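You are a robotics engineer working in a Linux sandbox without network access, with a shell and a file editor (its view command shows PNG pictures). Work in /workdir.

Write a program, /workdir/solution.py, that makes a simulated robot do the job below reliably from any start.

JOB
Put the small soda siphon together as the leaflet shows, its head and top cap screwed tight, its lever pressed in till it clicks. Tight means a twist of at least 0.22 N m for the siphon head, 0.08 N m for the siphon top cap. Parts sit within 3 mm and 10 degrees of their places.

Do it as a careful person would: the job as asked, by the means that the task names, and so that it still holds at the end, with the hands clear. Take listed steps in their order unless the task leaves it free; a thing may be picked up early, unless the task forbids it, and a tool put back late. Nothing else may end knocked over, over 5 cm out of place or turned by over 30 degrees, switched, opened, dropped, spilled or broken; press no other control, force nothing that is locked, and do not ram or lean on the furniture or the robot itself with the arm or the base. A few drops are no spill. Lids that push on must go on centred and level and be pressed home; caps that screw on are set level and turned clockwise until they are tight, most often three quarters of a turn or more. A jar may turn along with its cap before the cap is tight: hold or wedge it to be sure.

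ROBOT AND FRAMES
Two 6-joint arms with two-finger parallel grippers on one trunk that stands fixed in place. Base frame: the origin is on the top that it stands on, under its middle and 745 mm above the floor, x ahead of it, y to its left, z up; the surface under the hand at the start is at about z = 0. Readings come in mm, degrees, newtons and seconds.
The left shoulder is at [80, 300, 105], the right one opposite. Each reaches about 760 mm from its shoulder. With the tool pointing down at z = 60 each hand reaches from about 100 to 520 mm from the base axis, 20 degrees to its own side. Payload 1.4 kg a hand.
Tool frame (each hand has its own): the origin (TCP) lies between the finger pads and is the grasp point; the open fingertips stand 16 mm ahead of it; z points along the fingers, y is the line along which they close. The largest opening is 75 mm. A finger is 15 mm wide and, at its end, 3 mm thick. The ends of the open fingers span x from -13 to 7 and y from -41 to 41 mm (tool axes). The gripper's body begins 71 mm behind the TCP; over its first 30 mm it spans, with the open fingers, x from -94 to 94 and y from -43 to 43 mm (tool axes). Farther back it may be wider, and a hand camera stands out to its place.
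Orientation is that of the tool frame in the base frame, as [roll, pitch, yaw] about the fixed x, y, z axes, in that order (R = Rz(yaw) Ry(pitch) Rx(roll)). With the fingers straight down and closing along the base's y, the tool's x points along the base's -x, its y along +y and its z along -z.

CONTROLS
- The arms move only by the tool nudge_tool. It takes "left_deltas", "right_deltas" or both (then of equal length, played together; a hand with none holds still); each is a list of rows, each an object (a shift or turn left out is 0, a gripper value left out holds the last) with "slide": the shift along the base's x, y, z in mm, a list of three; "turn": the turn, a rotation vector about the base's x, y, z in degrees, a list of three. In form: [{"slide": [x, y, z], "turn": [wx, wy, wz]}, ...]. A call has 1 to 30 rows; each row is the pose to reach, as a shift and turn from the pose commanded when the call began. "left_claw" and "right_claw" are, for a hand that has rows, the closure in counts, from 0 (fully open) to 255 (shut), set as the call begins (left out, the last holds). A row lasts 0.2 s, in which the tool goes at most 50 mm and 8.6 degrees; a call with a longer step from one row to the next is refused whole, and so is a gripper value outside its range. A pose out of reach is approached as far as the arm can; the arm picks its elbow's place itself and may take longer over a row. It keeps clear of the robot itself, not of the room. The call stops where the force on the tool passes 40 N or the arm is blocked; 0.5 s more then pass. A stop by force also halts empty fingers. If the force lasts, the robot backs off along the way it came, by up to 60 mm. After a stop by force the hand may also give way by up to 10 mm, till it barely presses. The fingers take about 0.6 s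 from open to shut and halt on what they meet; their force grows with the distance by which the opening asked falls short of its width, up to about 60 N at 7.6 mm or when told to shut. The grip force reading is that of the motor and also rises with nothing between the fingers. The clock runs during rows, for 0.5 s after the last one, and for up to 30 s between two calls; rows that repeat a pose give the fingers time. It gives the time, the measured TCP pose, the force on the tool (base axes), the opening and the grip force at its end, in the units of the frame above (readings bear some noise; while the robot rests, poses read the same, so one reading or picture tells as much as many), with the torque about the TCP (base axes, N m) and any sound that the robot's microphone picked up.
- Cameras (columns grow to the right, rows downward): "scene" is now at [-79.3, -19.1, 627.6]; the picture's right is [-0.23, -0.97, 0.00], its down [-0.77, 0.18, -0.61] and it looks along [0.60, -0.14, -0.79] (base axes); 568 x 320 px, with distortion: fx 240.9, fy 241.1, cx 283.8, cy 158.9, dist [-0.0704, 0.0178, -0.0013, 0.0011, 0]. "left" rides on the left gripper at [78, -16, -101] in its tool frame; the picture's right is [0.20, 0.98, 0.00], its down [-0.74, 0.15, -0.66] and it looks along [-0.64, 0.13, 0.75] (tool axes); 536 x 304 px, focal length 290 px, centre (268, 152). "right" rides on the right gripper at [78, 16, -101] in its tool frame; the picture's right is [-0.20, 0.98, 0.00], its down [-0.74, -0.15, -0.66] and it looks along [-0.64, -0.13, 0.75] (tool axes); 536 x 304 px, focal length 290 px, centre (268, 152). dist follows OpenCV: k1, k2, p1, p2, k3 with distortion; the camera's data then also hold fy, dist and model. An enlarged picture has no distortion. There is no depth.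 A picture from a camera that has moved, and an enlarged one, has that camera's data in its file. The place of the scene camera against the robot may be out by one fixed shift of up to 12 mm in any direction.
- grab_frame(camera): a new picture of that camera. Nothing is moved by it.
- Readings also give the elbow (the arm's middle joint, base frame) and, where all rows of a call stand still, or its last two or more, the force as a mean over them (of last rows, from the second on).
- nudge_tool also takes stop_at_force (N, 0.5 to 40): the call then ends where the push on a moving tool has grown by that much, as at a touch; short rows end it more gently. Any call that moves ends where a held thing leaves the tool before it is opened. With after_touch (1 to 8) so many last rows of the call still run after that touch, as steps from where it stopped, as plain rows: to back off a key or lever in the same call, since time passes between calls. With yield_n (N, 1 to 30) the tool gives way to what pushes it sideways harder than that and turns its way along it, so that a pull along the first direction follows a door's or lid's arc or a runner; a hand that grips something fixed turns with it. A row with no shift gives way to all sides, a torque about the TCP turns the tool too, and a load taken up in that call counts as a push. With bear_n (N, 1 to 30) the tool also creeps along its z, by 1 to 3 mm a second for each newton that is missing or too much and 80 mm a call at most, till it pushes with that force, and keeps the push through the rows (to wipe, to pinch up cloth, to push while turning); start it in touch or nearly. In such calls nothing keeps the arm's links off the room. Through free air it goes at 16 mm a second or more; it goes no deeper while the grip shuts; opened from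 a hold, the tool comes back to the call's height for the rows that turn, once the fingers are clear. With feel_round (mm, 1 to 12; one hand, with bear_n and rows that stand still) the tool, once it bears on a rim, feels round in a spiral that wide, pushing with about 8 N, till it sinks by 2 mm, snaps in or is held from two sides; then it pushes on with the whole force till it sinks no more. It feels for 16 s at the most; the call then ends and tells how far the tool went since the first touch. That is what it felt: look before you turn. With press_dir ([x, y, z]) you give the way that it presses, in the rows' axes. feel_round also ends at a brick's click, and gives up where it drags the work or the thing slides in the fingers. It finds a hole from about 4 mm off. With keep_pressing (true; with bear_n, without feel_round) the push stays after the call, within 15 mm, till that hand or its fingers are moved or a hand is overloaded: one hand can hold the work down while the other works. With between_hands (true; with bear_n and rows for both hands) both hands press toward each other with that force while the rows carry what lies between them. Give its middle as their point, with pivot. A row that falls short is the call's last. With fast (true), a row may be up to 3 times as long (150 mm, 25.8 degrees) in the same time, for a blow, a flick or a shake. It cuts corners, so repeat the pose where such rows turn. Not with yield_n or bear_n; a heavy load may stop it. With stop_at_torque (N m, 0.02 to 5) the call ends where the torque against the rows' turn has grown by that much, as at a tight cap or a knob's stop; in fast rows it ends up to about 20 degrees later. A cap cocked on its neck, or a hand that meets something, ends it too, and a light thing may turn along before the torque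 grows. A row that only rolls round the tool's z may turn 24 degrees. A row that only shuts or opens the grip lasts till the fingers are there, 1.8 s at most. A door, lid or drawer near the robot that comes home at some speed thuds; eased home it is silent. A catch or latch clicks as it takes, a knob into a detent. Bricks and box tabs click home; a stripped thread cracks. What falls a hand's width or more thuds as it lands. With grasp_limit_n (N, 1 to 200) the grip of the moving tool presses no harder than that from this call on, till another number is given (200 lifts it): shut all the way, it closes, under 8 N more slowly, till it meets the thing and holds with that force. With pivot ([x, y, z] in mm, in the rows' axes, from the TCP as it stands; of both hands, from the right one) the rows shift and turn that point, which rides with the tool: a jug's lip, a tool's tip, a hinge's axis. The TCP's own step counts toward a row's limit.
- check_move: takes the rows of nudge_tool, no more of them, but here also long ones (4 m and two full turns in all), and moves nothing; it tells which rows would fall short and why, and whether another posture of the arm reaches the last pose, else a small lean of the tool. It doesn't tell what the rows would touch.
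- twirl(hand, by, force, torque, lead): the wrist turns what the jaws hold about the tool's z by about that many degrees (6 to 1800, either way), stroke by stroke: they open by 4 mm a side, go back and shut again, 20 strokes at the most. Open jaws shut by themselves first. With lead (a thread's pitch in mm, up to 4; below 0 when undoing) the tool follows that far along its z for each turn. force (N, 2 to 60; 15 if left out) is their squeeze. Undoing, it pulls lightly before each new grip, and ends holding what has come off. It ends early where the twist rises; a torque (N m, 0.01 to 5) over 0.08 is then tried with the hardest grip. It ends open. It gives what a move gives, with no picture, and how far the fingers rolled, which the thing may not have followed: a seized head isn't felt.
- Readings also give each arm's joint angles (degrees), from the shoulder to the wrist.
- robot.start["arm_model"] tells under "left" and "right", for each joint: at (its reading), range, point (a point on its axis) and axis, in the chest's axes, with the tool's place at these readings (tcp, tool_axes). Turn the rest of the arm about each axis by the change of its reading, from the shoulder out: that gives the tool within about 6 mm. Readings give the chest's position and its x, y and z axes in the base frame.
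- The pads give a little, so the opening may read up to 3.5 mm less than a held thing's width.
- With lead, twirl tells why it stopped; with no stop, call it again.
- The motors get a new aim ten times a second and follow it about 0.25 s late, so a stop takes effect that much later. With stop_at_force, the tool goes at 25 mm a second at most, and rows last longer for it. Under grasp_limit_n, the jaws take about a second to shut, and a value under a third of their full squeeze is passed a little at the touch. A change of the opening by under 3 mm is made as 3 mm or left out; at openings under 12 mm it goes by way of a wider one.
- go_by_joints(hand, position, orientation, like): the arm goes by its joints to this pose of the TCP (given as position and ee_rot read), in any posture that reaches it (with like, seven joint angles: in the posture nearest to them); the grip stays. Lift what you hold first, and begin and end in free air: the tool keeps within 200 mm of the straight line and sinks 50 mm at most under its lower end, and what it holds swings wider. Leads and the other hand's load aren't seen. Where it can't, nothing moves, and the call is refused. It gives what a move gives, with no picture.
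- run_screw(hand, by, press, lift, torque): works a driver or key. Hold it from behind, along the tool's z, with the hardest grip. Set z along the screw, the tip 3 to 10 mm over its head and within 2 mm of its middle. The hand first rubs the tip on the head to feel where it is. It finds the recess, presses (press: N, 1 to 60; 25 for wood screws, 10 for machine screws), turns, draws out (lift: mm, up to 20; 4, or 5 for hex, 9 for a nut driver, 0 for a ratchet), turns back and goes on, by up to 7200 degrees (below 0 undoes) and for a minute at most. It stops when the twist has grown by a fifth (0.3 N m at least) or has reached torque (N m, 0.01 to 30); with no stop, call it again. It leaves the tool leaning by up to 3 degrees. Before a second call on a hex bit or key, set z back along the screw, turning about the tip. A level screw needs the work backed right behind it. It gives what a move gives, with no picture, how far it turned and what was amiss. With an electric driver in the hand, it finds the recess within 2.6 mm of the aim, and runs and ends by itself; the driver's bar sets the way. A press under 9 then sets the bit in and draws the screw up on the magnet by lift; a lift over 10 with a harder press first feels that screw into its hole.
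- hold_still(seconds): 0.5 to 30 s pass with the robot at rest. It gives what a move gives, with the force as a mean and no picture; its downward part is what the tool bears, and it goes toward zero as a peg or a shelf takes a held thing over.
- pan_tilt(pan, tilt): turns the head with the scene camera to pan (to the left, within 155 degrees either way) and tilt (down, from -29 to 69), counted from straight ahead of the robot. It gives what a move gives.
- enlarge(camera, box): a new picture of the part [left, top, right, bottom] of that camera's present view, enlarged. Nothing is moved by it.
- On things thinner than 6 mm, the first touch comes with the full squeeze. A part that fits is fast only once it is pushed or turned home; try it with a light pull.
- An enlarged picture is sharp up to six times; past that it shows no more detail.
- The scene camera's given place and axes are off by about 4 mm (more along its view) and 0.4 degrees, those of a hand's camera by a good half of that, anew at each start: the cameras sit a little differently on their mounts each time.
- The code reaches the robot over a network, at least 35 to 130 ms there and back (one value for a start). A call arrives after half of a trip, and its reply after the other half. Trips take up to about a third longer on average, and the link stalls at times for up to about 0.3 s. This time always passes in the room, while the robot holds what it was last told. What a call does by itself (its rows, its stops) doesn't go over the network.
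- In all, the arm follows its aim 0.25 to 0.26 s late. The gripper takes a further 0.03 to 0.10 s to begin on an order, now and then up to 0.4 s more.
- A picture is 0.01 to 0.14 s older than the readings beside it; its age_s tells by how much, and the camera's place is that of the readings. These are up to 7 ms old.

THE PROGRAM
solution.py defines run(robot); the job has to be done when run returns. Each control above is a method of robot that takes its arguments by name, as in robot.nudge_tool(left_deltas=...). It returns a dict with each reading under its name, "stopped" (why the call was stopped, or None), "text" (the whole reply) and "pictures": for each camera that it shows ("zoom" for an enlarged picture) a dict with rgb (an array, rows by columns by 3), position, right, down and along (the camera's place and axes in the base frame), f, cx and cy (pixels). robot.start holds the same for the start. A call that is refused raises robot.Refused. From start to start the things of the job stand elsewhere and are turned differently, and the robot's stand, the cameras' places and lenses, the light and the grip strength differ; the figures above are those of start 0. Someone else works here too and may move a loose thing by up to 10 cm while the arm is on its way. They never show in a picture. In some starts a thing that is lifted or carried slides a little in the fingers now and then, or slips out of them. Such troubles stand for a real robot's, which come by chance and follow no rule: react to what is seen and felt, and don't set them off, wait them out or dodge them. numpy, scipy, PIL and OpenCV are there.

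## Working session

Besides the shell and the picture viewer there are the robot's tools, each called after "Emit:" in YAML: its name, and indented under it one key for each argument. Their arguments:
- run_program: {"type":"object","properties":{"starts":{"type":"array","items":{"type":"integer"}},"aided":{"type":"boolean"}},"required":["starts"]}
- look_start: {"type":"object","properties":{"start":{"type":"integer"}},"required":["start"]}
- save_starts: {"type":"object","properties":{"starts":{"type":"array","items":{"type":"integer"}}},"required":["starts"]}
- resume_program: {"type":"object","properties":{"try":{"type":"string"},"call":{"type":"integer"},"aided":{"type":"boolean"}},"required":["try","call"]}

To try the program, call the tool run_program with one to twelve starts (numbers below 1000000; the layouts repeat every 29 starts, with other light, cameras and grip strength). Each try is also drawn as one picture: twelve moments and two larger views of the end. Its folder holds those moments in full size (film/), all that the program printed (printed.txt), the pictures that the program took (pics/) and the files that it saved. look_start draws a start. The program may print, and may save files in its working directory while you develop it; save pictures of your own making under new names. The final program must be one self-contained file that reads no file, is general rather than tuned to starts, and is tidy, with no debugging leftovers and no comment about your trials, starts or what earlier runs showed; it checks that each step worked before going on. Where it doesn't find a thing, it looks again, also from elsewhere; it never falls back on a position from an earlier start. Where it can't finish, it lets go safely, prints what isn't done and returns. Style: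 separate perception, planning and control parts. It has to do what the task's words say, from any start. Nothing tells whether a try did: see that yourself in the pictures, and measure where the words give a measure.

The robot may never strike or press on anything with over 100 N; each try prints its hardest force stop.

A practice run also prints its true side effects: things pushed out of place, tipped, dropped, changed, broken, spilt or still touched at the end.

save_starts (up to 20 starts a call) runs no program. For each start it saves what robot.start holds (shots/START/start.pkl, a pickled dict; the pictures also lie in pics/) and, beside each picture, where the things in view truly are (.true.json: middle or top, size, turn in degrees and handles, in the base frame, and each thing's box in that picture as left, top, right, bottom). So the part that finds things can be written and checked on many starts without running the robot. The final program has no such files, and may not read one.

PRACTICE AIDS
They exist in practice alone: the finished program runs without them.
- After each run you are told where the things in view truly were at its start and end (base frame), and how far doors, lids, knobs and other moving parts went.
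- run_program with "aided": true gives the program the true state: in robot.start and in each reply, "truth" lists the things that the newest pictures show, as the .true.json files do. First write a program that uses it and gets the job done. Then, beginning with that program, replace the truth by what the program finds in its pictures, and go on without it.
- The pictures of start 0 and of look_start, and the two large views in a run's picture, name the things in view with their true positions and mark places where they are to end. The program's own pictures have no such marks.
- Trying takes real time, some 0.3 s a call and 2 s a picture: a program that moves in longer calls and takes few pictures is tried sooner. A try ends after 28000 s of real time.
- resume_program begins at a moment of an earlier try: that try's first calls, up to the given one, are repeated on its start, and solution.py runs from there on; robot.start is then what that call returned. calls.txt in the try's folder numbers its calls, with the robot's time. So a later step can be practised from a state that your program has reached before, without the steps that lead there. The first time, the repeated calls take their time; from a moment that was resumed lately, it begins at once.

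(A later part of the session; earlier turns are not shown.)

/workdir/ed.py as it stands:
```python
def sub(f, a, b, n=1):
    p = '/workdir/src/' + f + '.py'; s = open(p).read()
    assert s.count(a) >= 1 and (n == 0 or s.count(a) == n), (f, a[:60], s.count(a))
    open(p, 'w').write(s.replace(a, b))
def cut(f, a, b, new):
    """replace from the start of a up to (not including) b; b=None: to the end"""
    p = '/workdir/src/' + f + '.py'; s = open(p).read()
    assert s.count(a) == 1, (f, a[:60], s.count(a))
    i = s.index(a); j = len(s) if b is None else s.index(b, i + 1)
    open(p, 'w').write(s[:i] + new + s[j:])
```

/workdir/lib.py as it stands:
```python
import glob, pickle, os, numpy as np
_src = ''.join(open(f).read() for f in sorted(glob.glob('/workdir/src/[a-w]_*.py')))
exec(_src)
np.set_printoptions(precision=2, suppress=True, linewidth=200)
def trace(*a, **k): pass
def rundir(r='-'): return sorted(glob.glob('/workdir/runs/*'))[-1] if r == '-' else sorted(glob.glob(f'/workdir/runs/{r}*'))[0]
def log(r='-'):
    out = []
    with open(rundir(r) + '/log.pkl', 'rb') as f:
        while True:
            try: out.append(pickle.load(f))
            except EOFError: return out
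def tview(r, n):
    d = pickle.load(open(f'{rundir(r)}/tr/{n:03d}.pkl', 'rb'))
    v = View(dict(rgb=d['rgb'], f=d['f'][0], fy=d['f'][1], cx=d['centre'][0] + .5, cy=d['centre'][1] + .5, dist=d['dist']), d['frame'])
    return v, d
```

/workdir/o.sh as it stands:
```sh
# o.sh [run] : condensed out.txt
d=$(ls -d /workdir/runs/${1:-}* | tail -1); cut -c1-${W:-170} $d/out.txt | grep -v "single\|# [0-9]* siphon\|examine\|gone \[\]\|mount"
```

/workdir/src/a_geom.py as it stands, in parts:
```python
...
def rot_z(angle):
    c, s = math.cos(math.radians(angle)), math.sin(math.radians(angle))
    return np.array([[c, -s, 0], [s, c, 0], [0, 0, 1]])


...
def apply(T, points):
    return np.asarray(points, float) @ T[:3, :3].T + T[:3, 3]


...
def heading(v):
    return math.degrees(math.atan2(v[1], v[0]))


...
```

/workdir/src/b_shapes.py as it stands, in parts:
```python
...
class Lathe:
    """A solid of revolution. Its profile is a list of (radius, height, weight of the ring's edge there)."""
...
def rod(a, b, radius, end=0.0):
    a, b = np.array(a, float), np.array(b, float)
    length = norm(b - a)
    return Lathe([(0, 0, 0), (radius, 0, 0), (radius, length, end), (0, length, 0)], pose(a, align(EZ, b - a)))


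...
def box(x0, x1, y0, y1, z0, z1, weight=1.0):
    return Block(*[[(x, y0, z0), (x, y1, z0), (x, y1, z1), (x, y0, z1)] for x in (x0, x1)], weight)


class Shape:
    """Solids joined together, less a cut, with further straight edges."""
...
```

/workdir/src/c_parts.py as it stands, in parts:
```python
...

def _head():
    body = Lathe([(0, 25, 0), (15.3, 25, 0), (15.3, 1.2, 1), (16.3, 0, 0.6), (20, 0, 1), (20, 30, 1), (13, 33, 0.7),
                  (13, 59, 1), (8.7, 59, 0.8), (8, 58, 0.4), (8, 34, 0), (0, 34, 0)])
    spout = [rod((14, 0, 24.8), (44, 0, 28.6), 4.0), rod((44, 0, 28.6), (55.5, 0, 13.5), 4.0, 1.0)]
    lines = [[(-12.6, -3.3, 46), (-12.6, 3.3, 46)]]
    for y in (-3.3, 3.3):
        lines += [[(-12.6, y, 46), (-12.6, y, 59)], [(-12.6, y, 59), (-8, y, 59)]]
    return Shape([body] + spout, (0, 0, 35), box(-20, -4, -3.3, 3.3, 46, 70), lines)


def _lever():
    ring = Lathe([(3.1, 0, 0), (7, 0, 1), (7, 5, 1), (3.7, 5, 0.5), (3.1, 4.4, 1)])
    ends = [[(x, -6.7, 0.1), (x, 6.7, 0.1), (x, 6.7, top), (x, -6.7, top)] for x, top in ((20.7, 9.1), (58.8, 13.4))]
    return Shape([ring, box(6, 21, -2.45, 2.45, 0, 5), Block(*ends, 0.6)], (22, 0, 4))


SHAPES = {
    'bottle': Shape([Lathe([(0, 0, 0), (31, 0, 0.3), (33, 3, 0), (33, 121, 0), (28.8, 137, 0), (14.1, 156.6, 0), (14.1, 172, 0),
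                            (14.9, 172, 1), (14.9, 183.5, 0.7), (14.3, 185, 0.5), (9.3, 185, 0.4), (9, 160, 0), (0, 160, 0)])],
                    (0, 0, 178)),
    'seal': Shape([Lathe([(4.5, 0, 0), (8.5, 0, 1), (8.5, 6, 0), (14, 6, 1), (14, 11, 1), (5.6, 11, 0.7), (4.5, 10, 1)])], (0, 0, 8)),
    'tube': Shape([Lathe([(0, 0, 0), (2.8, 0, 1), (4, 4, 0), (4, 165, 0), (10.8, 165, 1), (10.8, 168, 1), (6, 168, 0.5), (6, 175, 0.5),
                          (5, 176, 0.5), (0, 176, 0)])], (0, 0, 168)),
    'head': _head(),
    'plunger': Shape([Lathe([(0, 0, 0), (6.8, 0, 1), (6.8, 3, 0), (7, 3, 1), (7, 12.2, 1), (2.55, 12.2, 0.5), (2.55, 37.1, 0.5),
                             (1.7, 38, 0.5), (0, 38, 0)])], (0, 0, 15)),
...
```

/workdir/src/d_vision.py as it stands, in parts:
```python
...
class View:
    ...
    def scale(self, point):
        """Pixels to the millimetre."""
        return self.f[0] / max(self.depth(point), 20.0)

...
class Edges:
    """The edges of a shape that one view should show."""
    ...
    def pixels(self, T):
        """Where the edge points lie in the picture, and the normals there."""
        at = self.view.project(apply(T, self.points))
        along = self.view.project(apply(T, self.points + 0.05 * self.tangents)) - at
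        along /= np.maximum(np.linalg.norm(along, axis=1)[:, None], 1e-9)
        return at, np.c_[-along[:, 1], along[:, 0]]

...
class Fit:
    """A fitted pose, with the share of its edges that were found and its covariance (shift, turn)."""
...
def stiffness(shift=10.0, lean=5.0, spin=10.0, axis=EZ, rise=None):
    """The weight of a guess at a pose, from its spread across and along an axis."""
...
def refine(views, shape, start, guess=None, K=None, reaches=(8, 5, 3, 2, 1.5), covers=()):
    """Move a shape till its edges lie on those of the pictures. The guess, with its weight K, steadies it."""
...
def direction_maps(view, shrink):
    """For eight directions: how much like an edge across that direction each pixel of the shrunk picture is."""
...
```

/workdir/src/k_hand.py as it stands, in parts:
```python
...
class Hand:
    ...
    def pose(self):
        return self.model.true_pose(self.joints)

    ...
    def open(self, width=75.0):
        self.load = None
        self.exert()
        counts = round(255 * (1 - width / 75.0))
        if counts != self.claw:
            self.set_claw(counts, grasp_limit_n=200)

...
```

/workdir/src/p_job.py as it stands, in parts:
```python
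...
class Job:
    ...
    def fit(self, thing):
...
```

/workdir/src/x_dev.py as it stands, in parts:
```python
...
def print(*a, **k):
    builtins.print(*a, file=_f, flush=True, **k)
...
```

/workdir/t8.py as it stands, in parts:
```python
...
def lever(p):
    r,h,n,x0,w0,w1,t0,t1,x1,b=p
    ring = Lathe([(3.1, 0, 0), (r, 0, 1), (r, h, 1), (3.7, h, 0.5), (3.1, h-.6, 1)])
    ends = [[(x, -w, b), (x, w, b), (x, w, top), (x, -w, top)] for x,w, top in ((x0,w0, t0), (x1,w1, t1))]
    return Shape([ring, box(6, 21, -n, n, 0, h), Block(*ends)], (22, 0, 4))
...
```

View /workdir/tmp/a.png

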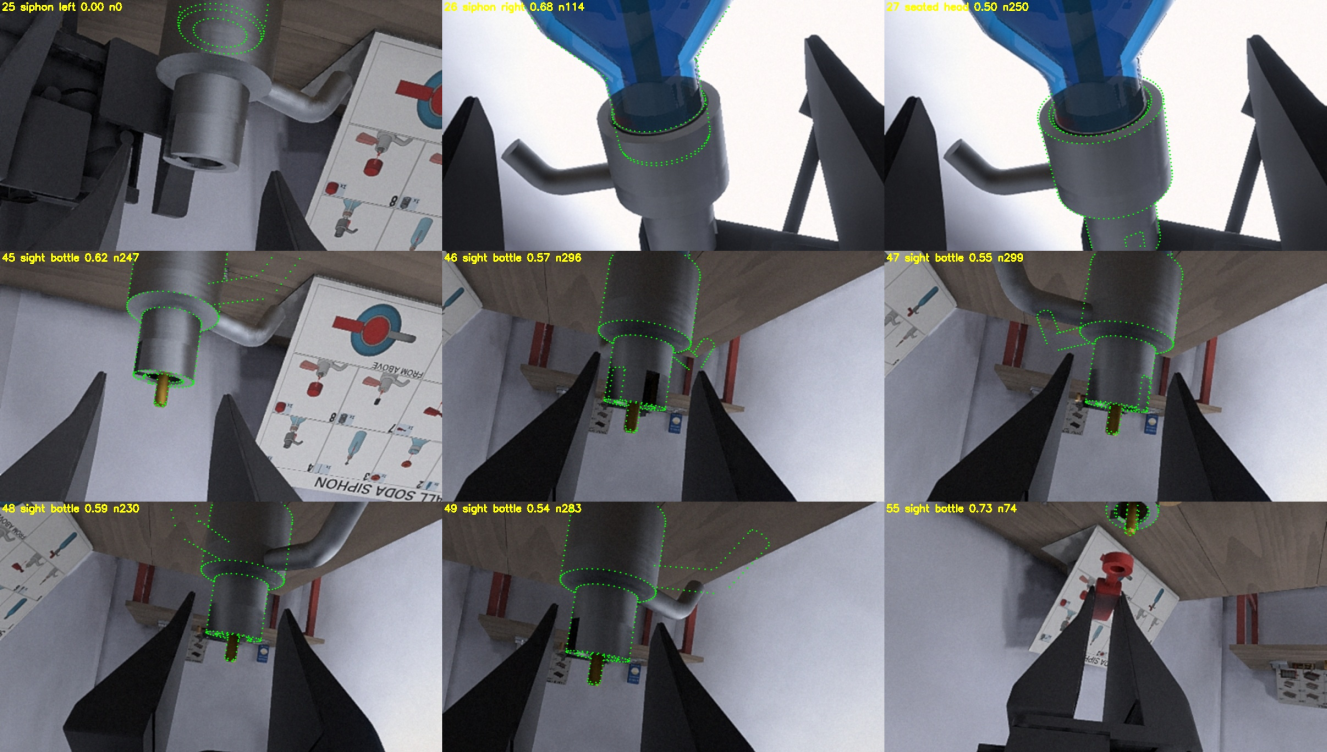

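```bash
cd /workdir && cat src/d_vision.py && sed -n 100,191p src/b_shapes.py
```

```text
# =====================================================================================
# Perception: fitting shapes to the edges in pictures
# =====================================================================================

TONES = np.array([[0.3, 0.5, 0.2], [1.1, -1.1, 0.0], [0.65, 0.65, -1.3]], np.float32).T
TINTS = np.array([[1, 0, -1], [-0.5, 1, -0.5]], np.float32).T
CIRCLE = np.array([direction(angle) for angle in range(0, 360, 30)])


class View:
    """A picture with its camera. The camera's frame has x to the right, y down and z along the view."""

    def __init__(self, picture, frame=None):
        self.rgb = np.ascontiguousarray(picture['rgb'])
        self.frame = self.given_frame(picture) if frame is None else frame
        self.f = np.array([picture['f'], picture.get('fy', picture['f'])], float)
        self.centre = np.array([picture['cx'], picture['cy']], float) - 0.5
        self.dist = np.array(picture['dist'], float) if picture.get('dist') is not None else None
        self.size = np.array(self.rgb.shape[1::-1])
        self.covers = []
        self._tone = {}

    @staticmethod
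    def given_frame(picture):
        u, _, vt = np.linalg.svd(np.array([picture['right'], picture['down'], picture['along']], float).T)
        return pose(picture['position'], u @ vt)

    @property
    def eye(self):
        return self.frame[:3, 3]

    def project(self, points):
        p = (np.asarray(points, float) - self.eye) @ self.frame[:3, :3]
        xy = p[..., :2] / np.maximum(p[..., 2:], 1.0)
        if self.dist is not None:
            k1, k2, p1, p2, k3 = self.dist
            x, y = xy[..., 0], xy[..., 1]
            r2 = np.minimum(x * x + y * y, 4.0)
            scale = 1 + r2 * (k1 + r2 * (k2 + r2 * k3))
            xy = np.stack([x * scale + 2 * p1 * x * y + p2 * (r2 + 2 * x * x),
                           y * scale + p1 * (r2 + 2 * y * y) + 2 * p2 * x * y], -1)
        return xy * self.f + self.centre

    def ray(self, pixel):
        xy = (np.asarray(pixel, float) - self.centre) / self.f
        if self.dist is not None:
            xy = cv2.undistortPoints(xy.reshape(1, 1, 2), np.eye(3), self.dist).ravel()
        return unit(self.frame[:3, :3] @ np.append(xy, 1.0))

    def on_level(self, pixel, height):
        d = self.ray(pixel)
        return self.eye + d * (height - self.eye[2]) / min(d[2], -1e-3)

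    def depth(self, point):
        return float((point - self.eye) @ self.frame[:3, 2])

    def scale(self, point):
        """Pixels to the millimetre."""
        return self.f[0] / max(self.depth(point), 20.0)

    def holds(self, pixels, border=3):
        return np.all((pixels >= border) & (pixels <= self.size - 1 - border), -1)

    def smooth(self, blur):
        if blur not in self._tone:
            self._tone[blur] = cv2.GaussianBlur(self.rgb.astype(np.float32), (0, 0), blur) + 25.0
        return self._tone[blur]

    def tone(self, blur):
        """Brightness and two colour differences, all relative, so that the exposure matters little."""
        return np.log(self.smooth(blur)) @ TONES

    def tints(self, blur):
        """How warm and how green each pixel is."""
        return np.log(self.smooth(blur) - 15) @ TINTS

    def sample(self, picture, points):
        """A picture's values, in this view, at some points."""
        pixels = self.project(points).astype(np.float32)
        values = cv2.remap(picture, pixels if pixels.ndim == 3 else pixels[None], None, cv2.INTER_LINEAR)
        return values if pixels.ndim == 3 else values[0]

    def shadow(self, balls, grow):
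        """The pixels that some balls cover, grown by so many millimetres."""
        mask = np.zeros(self.size[::-1], np.uint8)
        for ball in balls:
            if self.depth(ball[:3]) > ball[3] and angle_between(ball[:3] - self.eye, self.frame[:3, 2]) < 62:
                rim = self.project(ball[:3] + (ball[3] + grow) * CIRCLE @ align(EZ, ball[:3] - self.eye).T)
                cv2.fillConvexPoly(mask, np.round(rim).astype(np.int32), 1)
        return mask > 0


class Edges:
    """The edges of a shape that one view should show."""

    def __init__(self, view, shape, T, spacing=5.0, covers=()):
        step = max(spacing / view.scale(apply(T, shape.middle)), 0.25)
        points, tangents, weights = shape.edges(apply(inv(T), view.eye), step)
        world = apply(T, points)
        keep = view.holds(view.project(world)) & ((world - view.eye) @ view.frame[:3, 2] > 5)
        for cover, where in list(covers) + view.covers:
            back = inv(where)
            if keep.any():
                keep[keep] = ~cover.hides(apply(back, world[keep]), apply(back, view.eye))
        self.view, self.points, self.tangents, self.weights = view, points[keep], tangents[keep], weights[keep]

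    def __len__(self):
        return len(self.points)

    def pixels(self, T):
        """Where the edge points lie in the picture, and the normals there."""
        at = self.view.project(apply(T, self.points))
        along = self.view.project(apply(T, self.points + 0.05 * self.tangents)) - at
        along /= np.maximum(np.linalg.norm(along, axis=1)[:, None], 1e-9)
        return at, np.c_[-along[:, 1], along[:, 0]]

    def search(self, T, reach):
        """Along each normal: the offset of the likeliest edge in the picture, and how clear that edge is."""
        at, normals = self.pixels(T)
        steps = np.arange(-math.ceil(reach) - 1.0, math.ceil(reach) + 1.01, 0.5)
        picture = self.view.smooth(0.8 if reach < 5 else 1.2)
        profile = 0
        for slide in (-2.0, 0.0, 2.0):
            grid = (at + slide * np.c_[normals[:, 1], -normals[:, 0]])[:, None] + steps[None, :, None] * normals[:, None]
            profile = profile + cv2.remap(picture, grid.astype(np.float32), None, cv2.INTER_LINEAR, borderMode=cv2.BORDER_REPLICATE) / 3
        slope = np.linalg.norm(((profile[:, 2:] - profile[:, :-2]) / profile.mean(1, keepdims=True)) @ TONES, axis=2)
        peak = (slope[:, 1:-1] >= slope[:, :-2]) & (slope[:, 1:-1] > slope[:, 2:])
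        clear = slope[:, 1:-1] ** 2 / (slope[:, 1:-1] ** 2 + 0.035 ** 2)
        best = np.argmax(peak * np.sqrt(slope[:, 1:-1]) * clear * np.exp(-(steps[2:-2] / reach) ** 2), 1)
        i = np.arange(len(at))
        a, b, c = slope[i, best], slope[i, best + 1], slope[i, best + 2]
        offset = steps[2:-2][best] + 0.25 * np.clip((a - c) / np.minimum(a - 2 * b + c, -1e-9), -1, 1)
        return at + offset[:, None] * normals, normals, clear[i, best] * peak[i, best]


class Fit:
    """A fitted pose, with the share of its edges that were found and its covariance (shift, turn)."""

    def __init__(self, T, score=0.0, count=0, covariance=None):
        self.T, self.score, self.count = T, score, count
        self.covariance = np.eye(6) * 1e4 if covariance is None else covariance

    @property
    def position(self):
        return self.T[:3, 3]

    @property
    def axis(self):
        return self.T[:3, 2]


def stiffness(shift=10.0, lean=5.0, spin=10.0, axis=EZ, rise=None):
    """The weight of a guess at a pose, from its spread across and along an axis."""
    along = np.outer(axis, axis)
    across = np.eye(3) - along
    K = np.zeros((6, 6))
    K[:3, :3] = across / shift ** 2 + along / (shift if rise is None else rise) ** 2
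    K[3:, 3:] = across / lean ** 2 + along / spin ** 2
    return K


def refine(views, shape, start, guess=None, K=None, reaches=(8, 5, 3, 2, 1.5), covers=()):
    """Move a shape till its edges lie on those of the pictures. The guess, with its weight K, steadies it."""
    T = start.copy()
    guess = start if guess is None else guess
    K = stiffness() if K is None else K
    H = K
    for reach in reaches:
        edges = [e for e in (Edges(v, shape, T, covers=covers) for v in views) if len(e) > 3]
        if not edges:
            return Fit(T)
        for _ in range(2):
            marks = [e.search(T, reach) for e in edges]
            for _ in range(3):
                middle = apply(T, shape.middle)
                H = K.copy()
                g = K @ np.r_[apply(guess, shape.middle) - middle, rotvec(guess[:3, :3] @ T[:3, :3].T)]
                for e, (target, normals, clear) in zip(edges, marks):
                    world = apply(T, e.points)
                    at = e.view.project(world)
                    miss = ((target - at) * normals).sum(1)
                    push = np.stack([((e.view.project(world + 0.01 * d) - at) * normals).sum(1) * 100 for d in np.eye(3)], 1)
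                    J = np.c_[push, np.radians(np.cross(world - middle, push))]
                    spread = 0.3 * reach
                    w = e.weights * clear / (1 + (miss / spread) ** 2) ** 2 / (spread + 0.5) ** 2
                    H += (J.T * w) @ J
                    g += J.T @ (w * miss)
                step = np.linalg.solve(H, g)
                T = shifted(turned(T, rot(step[3:]), middle), step[:3])
    score, count = judge(views, shape, T, covers)
    return Fit(T, score, count, np.linalg.inv(H))


def judge(views, shape, T, covers=()):
    """The share of a shape's edges that the pictures show in their places, and the number looked for."""
    found = total = 0.0
    for e in (Edges(v, shape, T, covers=covers) for v in views):
        if len(e):
            target, normals, clear = e.search(T, 3.0)
            miss = ((target - e.pixels(T)[0]) * normals).sum(1)
            found += float((e.weights * clear * np.exp(-(miss / 1.3) ** 2)).sum())
            total += float(e.weights.sum())
    return found / max(total, 8.0), total


def direction_maps(view, shrink):
    """For eight directions: how much like an edge across that direction each pixel of the shrunk picture is."""
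    key = ('directions', shrink)
    if key not in view._tone:
        tone = cv2.resize(view.tone(0.8 if shrink < 2 else 1.2), None, fx=1 / shrink, fy=1 / shrink, interpolation=cv2.INTER_AREA)
        gx, gy = (cv2.Sobel(tone, cv2.CV_32F, *d, scale=1 / 8) for d in ((1, 0), (0, 1)))
        xx, yy, xy = (gx * gx).sum(2), (gy * gy).sum(2), (gx * gy).sum(2)
        maps = []
        for a in np.arange(8) * np.pi / 8:
            across = (xx - yy) * math.cos(2 * a) + 2 * xy * math.sin(2 * a)
            likeness = np.maximum(across / (xx + yy + 0.035 ** 2), 0) ** 1.5
            maps.append(cv2.GaussianBlur(cv2.dilate(likeness.astype(np.float32), np.ones((2, 2), np.uint8)), (0, 0), 0.8))
        view._tone[key] = maps
    return view._tone[key]


def slide_search(view, shape, T, reach, shrink=2, covers=(), keep=2):
    """Slide a shape's edges over the picture by up to reach millimetres; gives the best (score, pose) pairs."""
    edges = Edges(view, shape, T, spacing=3.0 * shrink, covers=covers)
    if len(edges) < 8:
        return []
    middle = apply(T, shape.middle)
    n = min(int(reach * view.scale(middle) / shrink) + 1, 150)
    maps = [cv2.copyMakeBorder(m, n + 1, n + 1, n + 1, n + 1, cv2.BORDER_CONSTANT, value=0.15) for m in direction_maps(view, shrink)]
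    at, normals = edges.pixels(T)
    bins = np.round(np.arctan2(normals[:, 1], normals[:, 0]) * 8 / np.pi).astype(int) % 8
    total = np.zeros((2 * n + 1, 2 * n + 1), np.float32)
    for (x, y), b, w in zip(np.round((at + 0.5) / shrink).astype(int), bins, edges.weights):
        total += np.float32(w) * maps[b][y + 1:y + 2 * n + 2, x + 1:x + 2 * n + 2]
    total /= edges.weights.sum()
    found = []
    for _ in range(keep):
        y, x = np.unravel_index(np.argmax(total), total.shape)
        ray = view.ray(view.project(middle) + shrink * np.array([x - n, y - n]))
        found.append((float(total[y, x]), shifted(T, view.eye + ray * norm(middle - view.eye) - middle)))
        total[max(y - 3, 0):y + 4, max(x - 3, 0):x + 4] = 0
    return found


def locate(views, shape, guesses, reach, K, covers=(), tries=4, shrink=2):
    """Find a shape near any of the guessed poses. The first view is searched, and all of them fit it."""
    starts = [(score, T, guess) for guess in guesses for score, T in slide_search(views[0], shape, guess, reach, shrink, covers)]
    starts.sort(key=lambda s: -s[0])
    fits = [refine(views, shape, T, guess, K, covers=covers) for _, T, guess in starts[:tries]]
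    return max(fits, key=lambda f: f.score, default=Fit(guesses[0]))
        faces = [self.first, self.second]
        faces += [np.array([self.first[i], self.first[(i + 1) % n], self.second[(i + 1) % n], self.second[i]]) for i in range(n)]
        self.planes = []
        for face in faces:
            normal = unit(cross(face[2] - face[0], face[-1] - face[1]))
            normal *= np.sign(normal @ (face.mean(0) - middle))
            self.planes.append(np.append(normal, -normal @ face.mean(0)))
        self.planes = np.array(self.planes)

    def inside(self, points, skin=0.15):
        return (points @ self.planes[:, :3].T + self.planes[:, 3]).max(-1) < -skin

    def edges(self, eye, step):
        if not self.weight:
            return []
        pairs = list(zip(self.first, self.second))
        for face in (self.first, self.second):
            pairs += list(zip(face, np.roll(face, 1, 0)))
        return [_segment(a, b, step, self.weight) for a, b in pairs]


def box(x0, x1, y0, y1, z0, z1, weight=1.0):
    return Block(*[[(x, y0, z0), (x, y1, z0), (x, y1, z1), (x, y0, z1)] for x in (x0, x1)], weight)


class Shape:
    """Solids joined together, less a cut, with further straight edges."""

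    RAY = np.cumsum(np.r_[0.5, 0.3 * 1.055 ** np.arange(56)])

    def __init__(self, solids, middle, cut=None, lines=()):
        self.solids, self.middle, self.cut = solids, np.array(middle, float), cut
        self.lines = np.array(lines, float)

    def inside(self, points):
        hit = np.any([s.inside(points) for s in self.solids], 0)
        return hit & ~self.cut.inside(points, -0.1) if self.cut else hit

    def around(self, middle):
        """The same shape, to be fitted about another point."""
        twin = copy.copy(self)
        twin.middle = np.array(middle, float)
        return twin

    def hides(self, points, eye):
        ray = eye - points
        ray /= np.linalg.norm(ray, axis=1)[:, None]
        return self.inside(points[:, None] + self.RAY[None, :, None] * ray[:, None]).any(1)

    def edges(self, eye, step):
        """Points, tangents and weights of the edges that the eye sees."""
        found = [e for s in self.solids for e in s.edges(eye, step)] + [_segment(a, b, step) for a, b in self.lines]
        points, tangents, weights = (np.concatenate(c) for c in zip(*found))
        keep = ~self.hides(points, eye)
        if self.cut:
            keep &= ~self.cut.inside(points)
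        return points[keep], tangents[keep], weights[keep]


class Group(Shape):
    """Shapes fixed to each other, each with its pose."""

    def __init__(self, members, middle):
        self.members, self.middle = members, np.array(middle, float)

    def inside(self, points):
        return np.any([shape.inside(apply(inv(T), points)) for shape, T in self.members], 0)

    def edges(self, eye, step):
        found = []
        for shape, T in self.members:
            points, tangents, weights = shape.edges(apply(inv(T), eye), step)
            points, keep = apply(T, points), np.ones(len(points), bool)
            for cover, where in self.members:
                if cover is not shape and keep.any():
                    keep[keep] = ~cover.hides(apply(inv(where), points[keep]), apply(inv(where), eye))
            found.append((points[keep], tangents[keep] @ T[:3, :3].T, weights[keep]))
        return tuple(np.concatenate(c) for c in zip(*found))


class Squashed(Shape):
    """A soft shape, pressed together along its y to a share of its width."""

    def __init__(self, shape, share):
        self.shape, self.scale, self.middle = shape, np.array([1, share, 1]), shape.middle

    def inside(self, points):
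        return self.shape.inside(points / self.scale)

    def edges(self, eye, step):
        points, tangents, weights = self.shape.edges(eye / self.scale, step)
        return points * self.scale, tangents * self.scale, weights
```

```bash
cd /workdir && cat > e1.py <<'EOF'
from ed import *
cut('c_parts','def _head():','def _lever():','''def _spout(*body):
    """The parts of the head that are not round: the spout and, opposite it, the slot for the lever."""
    spout = [rod((14, 0, 24.8), (44, 0, 28.6), 4.0), rod((44, 0, 28.6), (55.5, 0, 13.5), 4.0, 1.0)]
    lines = [[(-12.6, -3.3, 46), (-12.6, 3.3, 46)]]
    for y in (-3.3, 3.3):
        lines += [[(-12.6, y, 46), (-12.6, y, 59)], [(-12.6, y, 59), (-8, y, 59)]]
    return Shape(list(body) + spout, (0, 0, 35), box(-20, -4, -3.3, 3.3, 46, 70) if body else None, lines)


''')
sub('c_parts',"    'head': _head(),\n","""    'head': _spout(Lathe([(0, 25, 0), (15.3, 25, 0), (15.3, 1.2, 1), (16.3, 0, 0.6), (20, 0, 1), (20, 30, 1), (13, 33, 0.7),
                          (13, 59, 1), (8.7, 59, 0.8), (8, 58, 0.4), (8, 34, 0), (0, 34, 0)])),
    'spout': _spout(),
""")
open('src/d_vision.py','a').write('''

def spin_search(views, shape, T, body):
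    """Turn a shape, which is part of a body, about its z. Gives the best fit if no other turn comes near it, or else None."""
    def glimpse(view, T):
        shrink = int(np.clip(round(0.8 * view.scale(apply(T, shape.middle))), 2, 5))
        edges = Edges(view, shape, T, spacing=2.0 * shrink, covers=[(body, T)])
        if not len(edges):
            return 0.0
        at, normals = edges.pixels(T)
        x, y = (at / shrink).astype(int).T
        bins = np.round(np.arctan2(normals[:, 1], normals[:, 0]) * 8 / np.pi).astype(int) % 8
        return float(edges.weights @ (np.array(direction_maps(view, shrink))[bins, y - (y > 0) * 0, x] - 0.25))

    def evidence(fit):
        return fit.count * (fit.score - 0.3)

    poses = [T @ pose(rotation=rot_z(turn)) for turn in range(0, 360, 2)]
    glimpses = np.array([sum(glimpse(view, T) for view in views) for T in poses])
    peaks = np.flatnonzero(glimpses == ndimage.maximum_filter1d(glimpses, 15, mode='wrap'))
    fits = [refine(views, shape, poses[k], K=stiffness(0.15, 0.2, 4), covers=[(body, poses[k])]) for k in peaks[np.argsort(-glimpses[peaks])[:4]]]
    best, second = sorted(fits + [Fit(T)], key=evidence, reverse=True)[:2]
    print('   spin', [(round(heading(f.T[:3, 0]), 1), round(evidence(f)), round(f.score, 2), round(f.covariance[5, 5] ** 0.5, 2)) for f in fits])
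    return best if evidence(best) > 8 + 1.5 * max(evidence(second), 0) else None
''')
EOF
python3 e1.py && cat > t1.py <<'EOF'
from lib import *
import time
for n in [27,45,46,47,48,49,56]:
    v,d=tview('047',n); T=d['poses'][0]
    if n!=27: T=T@pose((0,0,172.5))
    t=time.time()
    f=spin_search([v],SHAPES['spout'],T,SHAPES['head'])
    print(n, heading(T[:3,0]), f and heading(f.T[:3,0]), time.time()-t)
EOF
python3 t1.py
```

```text
   spin [(-13.7, 7, 0.42, np.float64(0.43)), (81.1, -1, 0.26, np.float64(0.28)), (-97.8, 1, 0.38, np.float64(0.49)), (48.5, -1, 0.26, np.float64(0.28))]
27 51.05340843100625 None 0.48108720779418945
   spin [(-10.9, 12, 0.51, np.float64(0.52)), (-97.5, 0, 0.3, np.float64(0.48)), (-66.0, 1, 0.37, np.float64(1.46)), (-165.5, 4, 0.38, np.float64(0.8))]
45 54.15472199731198 None 0.5629408359527588
   spin [(-13.1, 16, 0.72, np.float64(0.24)), (73.6, 5, 0.41, np.float64(0.86)), (32.3, 0, 0.28, np.float64(0.72)), (93.5, 0, 0.3, np.float64(1.17))]
46 53.86886926745949 -13.051603689306965 0.5659899711608887
   spin [(-108.9, 10, 0.52, np.float64(0.7)), (-64.6, 0, 0.3, np.float64(0.61)), (67.9, 1, 0.32, np.float64(0.4)), (33.7, -2, 0.23, np.float64(0.59))]
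47 -40.11995216111023 None 0.46434521675109863
   spin [(159.3, 11, 0.8, np.float64(0.39)), (95.5, 1, 0.32, np.float64(1.55)), (68.7, -4, 0.24, np.float64(0.57)), (34.2, 0, 0.3, np.float64(0.49))]
48 -137.50863965133243 159.26157400963626 0.40311169624328613
   spin [(71.4, 20, 0.72, np.float64(0.35)), (37.4, -2, 0.25, np.float64(0.51)), (-3.0, 0, 0.32, np.float64(1.45)), (-171.1, -3, 0.21, np.float64(0.32))]
49 133.03938132486707 71.44346712306738 0.4803805351257324
   spin [(70.8, 9, 0.78, np.float64(1.13)), (110.1, 5, 0.56, np.float64(3.42)), (-61.6, 0, 0.3, np.float64(1.86)), (41.6, 3, 0.46, np.float64(1.12))]
56 149.22783899787106 None 0.35814952850341797
```

```bash
cd /workdir && cat > t1.py <<'EOF'
from lib import *
ims=[]
for n,h in [(27,-13.7),(45,-10.9),(46,-13.1),(47,-108.9),(49,71.4),(56,70.8)]:
    v,d=tview('047',n); T=d['poses'][0]
    if n!=27: T=T@pose((0,0,172.5))
    T=T@pose(rotation=rot_z(h-heading(T[:3,0])))
    f=refine([v],SHAPES['head'],T,K=stiffness(1,1,4)); print(n,f.score,heading(f.T[:3,0]),f.covariance[5,5]**.5)
    im=cv2.resize(v.rgb[...,::-1],None,fx=1.25,fy=1.25,interpolation=cv2.INTER_CUBIC);k=1.25
    for p in Edges(v,SHAPES['head'],f.T,spacing=6).pixels(f.T)[0]: cv2.circle(im, tuple(int(x) for x in np.round(((p+.5)*k-.5)*16)), 12, (0,255,0), -1, cv2.LINE_AA, 4)
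    ims.append(im)
cv2.imwrite('tmp/a.png',np.vstack([np.hstack(ims[i:i+2]) for i in (0,2,4)]))
EOF
python3 t1.py
```

```text
27 0.6048461090253229 -11.804180383078224 0.2860571265093587
45 0.6510310042086532 -10.998054902888928 0.5469796271742888
46 0.7081755870836991 -13.088780803967559 0.218703588217857
47 0.6702027472891805 -109.00907828519627 0.4685384530965147
49 0.6472340347832587 71.57984687404691 0.34193388999873575
56 0.6841425655039972 70.70452668010316 0.6550769772316329
```

View /workdir/tmp/a.png

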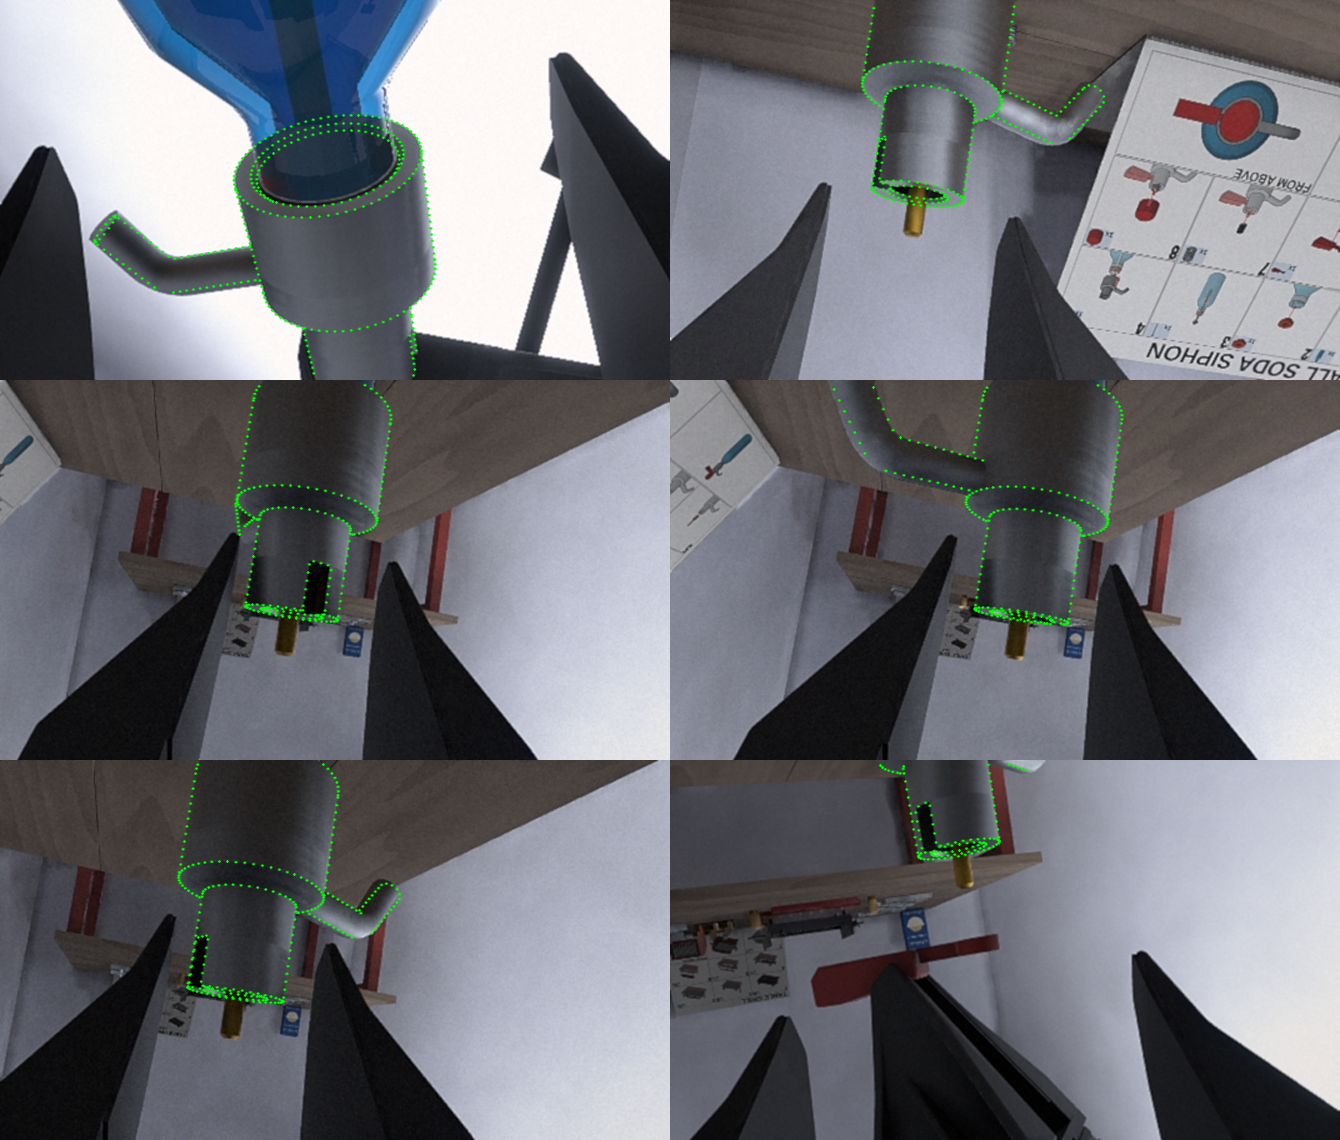

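```bash
cd /workdir && W=190 sh o.sh 047 | grep -v "hover\|descend\|compare\|  foot" | tail -22
```

```text
Trouble: the lever does not go in
  # 138 inspect lever 0.70 n226 [319.7   55.78 257.26] axis [ 0.05 -1.55]
   in hand change [-0.72 -0.1   0.65] [-0.3   0.    0.43]
  # 139 inspect lever 0.71 n227 [321.08  49.89 258.86] axis [ 0.06 -0.63]
   in hand change [-0.15  0.09  0.15] [ 0.14 -0.05 -0.22]
  # 140 sight bottle 0.76 n70 [316.24  52.27  -0.61] axis [ 1.51 -0.33]
  # 141 sight bottle 0.63 n116 [320.86  49.52  -0.08] axis [0.46 0.02]
Trouble: the lever does not go in
  # 174 inspect lever 0.69 n227 [321.14  53.51 262.65] axis [-0.36  0.44]
   in hand change [-0.14 -0.07  0.04] [ 0.01 -0.   -0.03]
  # 175 inspect lever 0.69 n226 [322.32  52.96 259.87] axis [-0.01  0.07]
   in hand change [-0.05 -0.05 -0.07] [-0.1   0.06  0.16]
  # 176 sight bottle 0.71 n64 [319.9   52.97  -0.5 ] axis [ 0.78 -0.46]
  # 177 sight bottle 0.68 n108 [320.14  52.78  -0.33] axis [0.34 0.08]
Trouble: the left hand cannot reach its goal
  # 202 inspect lever 0.24 n271 [311.73  55.17 247.1 ] axis [-9.11 -9.25]
  # 203 inspect lever 0.24 n272 [301.95  54.76 248.83] axis [13.97 -9.29]
Trouble: there is no place to lay the lever down
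  # 204 inspect lever 0.22 n274 [308.27  56.97 250.28] axis [-3.76 -8.9 ]
  # 205 inspect lever 0.23 n277 [300.62  56.01 250.2 ] axis [13.74 -9.93]
Trouble: there is no place to lay the lever down
Not done: put the lever in place; put the spring in place; put the cap in place; screw the cap tight; take the hands clear
```

```bash
cd /workdir && cat src/f_survey.py && sed -n 1,113p src/e_calib.py | grep -n "def \|class " && grep -n "def \|class \|^[A-Z_]* = " src/g_collide.py src/a_geom.py
```

```text
# =====================================================================================
# Perception: searching the table for things
# =====================================================================================

BASE_PLATES = [(x, side * y, 0, 16) for side in (-1, 1) for x in (28, 60, 92) for y in range(210, 400, 22)]
ROBOT_BALLS = np.array(BASE_PLATES + [(0, 0, z, 52) for z in (0, 40)] + [(-z / 8, 0, z, 32) for z in range(60, 420, 30)]
                       + [(*base[:2], z, 52) for base in ARM_BASE.values() for z in (20, 60, 100)], float)


def likeness(tints, tint):
    """Which tints, taken against the table's, are of a thing's kind."""
    along, across = (tints @ axis / (tint @ tint) for axis in (tint, np.array([-tint[1], tint[0]])))
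    return (along > 0.5) & (along < 2.2) & (np.abs(across) < 0.14 * along + 0.04 / norm(tint))


class Survey:
    """Finds things by their colour, and makes sure of them by their shape."""

    def __init__(self, eyes):
        self.eyes, self.world, self.ground = eyes, eyes.world, eyes.world.ground

    def against_table(self, view):
        """A view's tints, less those of the bare table round about."""
        tints, points = view.tints(0.6 if view.dist is not None else 1.0), self.ground.points[self.ground.bare]
        points = points[view.holds(view.project(points)) & ((points - view.eye) @ view.frame[:3, 2] > 50)]
        if len(points) < 20:
            return tints * 0
        tints = tints - np.median(view.sample(tints, points[::1 + len(points) // 5000]), 0)
        bare = (np.linalg.norm(tints, axis=2) < 0.11).astype(np.float32)
        weight = cv2.blur(bare, (61, 61)) + 0.02
        return tints - cv2.blur(tints * bare[..., None], (61, 61)) / weight[..., None]

    def in_the_way(self, thing):
        """The balls of the robot and of the other things."""
        others = [self.world.balls_of(other) for other in self.world.loose() if other is not thing]
        return np.vstack([ROBOT_BALLS] + [hand.arm_balls() for hand in self.eyes.hands.values()] + others)

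    def spots(self, view, thing):
        """The pixels at the middles of the patches that could be a thing, the likeliest first."""
        body, tints = thing.body, self.against_table(view)
        mask = likeness(tints, body.tint)
        if norm(body.tint) < 0.3:
            mask &= ~view.shadow(self.in_the_way(thing), 5.0)
            mask &= ~ndimage.binary_dilation(np.linalg.norm(tints, axis=2) > 0.5, iterations=2)
        else:
            mask &= ~view.shadow(np.vstack([np.zeros((0, 4))] + [self.world.balls_of(other) for other in self.world.loose()
                                                                 if other is not thing and other.body.tint @ body.tint > 0]), 2.0)
        count, _, stats, middles = cv2.connectedComponentsWithStats(cv2.morphologyEx(mask.astype(np.uint8), cv2.MORPH_CLOSE, disc(1)))
        found = []
        for pixels, middle in zip(stats[1:, cv2.CC_STAT_AREA], middles[1:]):
            point = view.on_level(middle, min(body.centre[2], body.area / 100))
            share = pixels / view.scale(point) ** 2 / body.area
            if pixels >= 3 and 0.2 < share < 3.5 and self.ground.lookup(self.ground.inset, point) > 4:
                found.append((abs(math.log(share)), middle))
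        return [middle for _, middle in sorted(found, key=lambda spot: spot[0])[:4]]

    def examine(self, camera, thing, guesses, reach):
        """Fit a thing near any of some guessed poses, in an enlarged view. Its merit is that of its edges and of its colour."""
        body = thing.body
        shape = self.world.siphon_shape().around(body.centre) if thing is self.world.bottle else body.shape.around(body.centre)
        balls = self.world.own_balls(thing)
        view = self.eyes.picture(camera, np.vstack([corners_of(moved_balls(T, balls)) for T in guesses]), reach)
        screen = Balls(self.in_the_way(thing))
        view.covers = [(screen, np.eye(4))]
        fit = locate([view], shape, guesses, reach, stiffness(reach, 1.5, 15, rise=1.0), tries=min(8, 2 * len(guesses)))
        inner = apply(fit.T, body.balls[:, :3])
        inner = inner[~screen.hides(inner, view.eye)]
        patches = cv2.dilate(likeness(self.against_table(view), body.tint).astype(np.float32), disc(math.ceil(view.scale(fit.position))))
        coloured = view.sample(patches, inner).mean() if len(inner) else 0.0
        trace(f'examine {thing.name} c{coloured:.2f}', view, [(shape, fit.T)], fit)
        return fit.score * min(1.0, 0.3 + coloured) * min(1.0, fit.count / 20), fit.T

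    @staticmethod
    def guesses(view, body, pixel, rests):
        found = []
        for rest in rests:
            centre = view.on_level(pixel, apply(rest, body.centre)[2])
            for yaw in (0,) if body.round and abs(rest[2, 2]) > 0.99 else range(0, 360, 15):
                T = pose(rotation=rot_z(yaw)) @ rest
                found.append(shifted(T, centre - apply(T, body.centre)))
        return found

    def search(self, camera, view, thing):
        """Look for a thing in a view. Tells whether it was found."""
        body, stand, trials = thing.body, self.world.things['stand'], []
        if thing.name == 'tube':
            trials = [[stand.T @ body.rests[0]]] if stand.T is not None else []
            rests = body.rests[1:]
        else:
            rests = body.rests if thing.tumbled else body.rests[:4 if thing.name == 'head' else 1]
        trials += [self.guesses(view, body, pixel, rests) for pixel in self.spots(view, thing)]
        best, needed = (0.0, None), 0.25 if thing.name in ('tube', 'spring') else 0.3
        for guesses in trials:
            best = max(best, self.examine(camera, thing, guesses, 8 + body.radius / 5), key=lambda result: result[0])
            if best[0] > needed + 0.25:
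                break
        if best[0] > needed:
            self.eyes.note(thing, settled(body, best[1]), camera, view)
        return best[0] > needed

    def find(self, camera, things, closely=False):
        """Search a camera's whole view for some things, and if asked its enlarged parts, too. Gives those still missing."""
        view = self.eyes.picture(camera)
        if camera == 'scene':
            self.ground.learn(view)
        things = [thing for thing in things if not self.search(camera, view, thing)]
        for x, y in itertools.product((130, 430), (0, 330, -330)) if closely else ():
            if things:
                view = self.eyes.picture(camera, [(x + 170 * a, y + 180 * b, 0) for a in (-1, 1) for b in (-1, 1)])
                things = [thing for thing in things if not self.search(camera, view, thing)]
        return things

    def vanished(self):
        """The things whose places the scene camera shows to be bare now."""
        view = self.eyes.picture('scene')
        tints, gone = self.against_table(view), []
        for thing in self.world.loose():
            points = apply(thing.T, thing.body.balls[:, :3])
            clear = view.holds(view.project(points)) & ~Balls(self.in_the_way(thing) + (0, 0, 0, 8)).hides(points, view.eye)
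            if thing.name != 'tube' and clear.mean() > 0.6:
                near = ndimage.binary_dilation(likeness(tints * 1.4, thing.body.tint) | likeness(tints, thing.body.tint), iterations=2)
                if view.sample(near.astype(np.float32), points[clear]).mean() < 0.4:
                    gone.append(thing)
        return gone

    def hiding_places(self):
        """Points of the table at which to look for a missing thing: first behind the tall things, then all over."""
        camera = self.eyes.camera('scene')
        points = [camera.on_level(camera.project(thing.centre), 0) for thing in self.world.loose() if thing.centre[2] > 50]
        points += [np.array([x, y, 0.0]) for y in (0, 220, -220, 440, -440) for x in (300, 480, 120)]
        return [point for point in points if self.ground.lookup(self.ground.inset, point) > -20]
7:class ArmModel:
13:    def __init__(self, side):
17:    def set(self, values):
22:    def true_pose(self, joints):
25:    def joints_for(self, T):
30:    def predict(self, joints, point, axis):
45:class Calibration:
52:    def __init__(self):
62:    def new_landmark(self, place, spread=25.0):
66:    def _linearise(self, side, joints, point, axis, height, mark):
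73:    def solve(self, rounds=2):
91:    def add(self, side, joints, fit, middle, mark):
108:    def doubt(self, side, joints):
src/g_collide.py:7:LINK_BALLS = [
src/g_collide.py:13:FIRST_WRIST_BALL = len(LINK_BALLS[0]) + len(LINK_BALLS[1])
src/g_collide.py:14:FIRST_HAND_BALL = sum(len(b) for b in LINK_BALLS)
src/g_collide.py:17:def hand_balls(side, opening):
src/g_collide.py:30:def moved_balls(T, balls):
src/g_collide.py:34:def _turns(angles, axis):
src/g_collide.py:42:def arm_balls(model, joints, hand):
src/g_collide.py:56:class Column:
src/g_collide.py:59:    def __init__(self, at, radius, top, foot=-50.0):
src/g_collide.py:62:    def distance(self, p):
src/g_collide.py:68:class Planes:
src/g_collide.py:71:    def __init__(self, planes, T=None):
src/g_collide.py:74:    def distance(self, p):
src/g_collide.py:78:class Balls:
src/g_collide.py:79:    def __init__(self, balls):
src/g_collide.py:83:    def distance(self, p):
src/g_collide.py:88:    def hides(self, points, eye):
src/g_collide.py:95:TRUNK = [Column((0, 0), 48, 60), Balls([(-z / 8, 0, z, 32) for z in range(60, 660, 30)])]
src/g_collide.py:96:BASE_COLUMN = {side: Column(ARM_BASE[side], 50, 140) for side in SIDES}
src/g_collide.py:99:def self_clearance(side, centres, radii):
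src/g_collide.py:107:class Space:
src/g_collide.py:110:    def __init__(self, model, hand, obstacles):
src/g_collide.py:113:    def gaps(self, joints):
src/g_collide.py:119:    def clearance(self, joints):
src/g_collide.py:123:JOINT_SWEEP = np.array([8.0, 8.0, 7.0, 4.5, 3.5, 2.5])
src/g_collide.py:126:def between_joints(a, b, step=14.0):
src/g_collide.py:131:def plan_path(space, start, goal, margin, effort=500):
src/g_collide.py:136:    def free(a, b):
src/g_collide.py:149:    def grow(tree, target, stride):
src/g_collide.py:160:    def branch(tree):
src/a_geom.py:17:SIDES = ('left', 'right')
src/a_geom.py:21:def other(side):
src/a_geom.py:25:def unit(v):
src/a_geom.py:30:def norm(v):
src/a_geom.py:34:def wrap(angle):
src/a_geom.py:38:def cross(a, b):
src/a_geom.py:42:def rot(vector):
src/a_geom.py:47:def rotvec(matrix):
src/a_geom.py:51:def rot_x(angle):
src/a_geom.py:56:def rot_y(angle):
src/a_geom.py:61:def rot_z(angle):
src/a_geom.py:66:def pose(position=(0, 0, 0), rotation=None):
src/a_geom.py:74:def inv(T):
src/a_geom.py:78:def apply(T, points):
src/a_geom.py:82:def shifted(T, by):
src/a_geom.py:86:def turned(T, rotation, about):
src/a_geom.py:91:def angle_between(a, b):
src/a_geom.py:95:def align(a, b):
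src/a_geom.py:105:def heading(v):
src/a_geom.py:109:def direction(angle):
src/a_geom.py:113:def gap(A, B):
src/a_geom.py:119:def blend(A, B, t):
src/a_geom.py:124:def hand_rotation(yaw, lean):
src/a_geom.py:133:ARM_BASE = {'left': np.array([60.0, 300.0, 105.0]), 'right': np.array([60.0, -300.0, 105.0])}
src/a_geom.py:136:WRIST_TO_TCP = np.array([44.0, 0.0, 166.3])
src/a_geom.py:137:JOINT_LOW = np.array([-148.0, -88.0, 2.0, -88.0, -88.0, -118.0])
src/a_geom.py:138:JOINT_HIGH = np.array([148.0, 118.0, 175.0, 88.0, 88.0, 118.0])
src/a_geom.py:139:JOINT_SPRING = np.radians([80.0, 80.0, 80.0, 10.0, 10.0, 10.0])
src/a_geom.py:140:JOINT_FRICTION = np.array([0.3, 0.45, 0.45, 0.05, 0.04, 0.04])
src/a_geom.py:143:def joint_frames(side, q):
src/a_geom.py:154:def forward(side, q):
src/a_geom.py:158:def inverse(side, T):
src/a_geom.py:178:def levers(side, q, point):
src/a_geom.py:186:def joint_margin(q):
src/a_geom.py:193:def read_joints(side, reply):
src/a_geom.py:199:def read_pose(side, reply):
```

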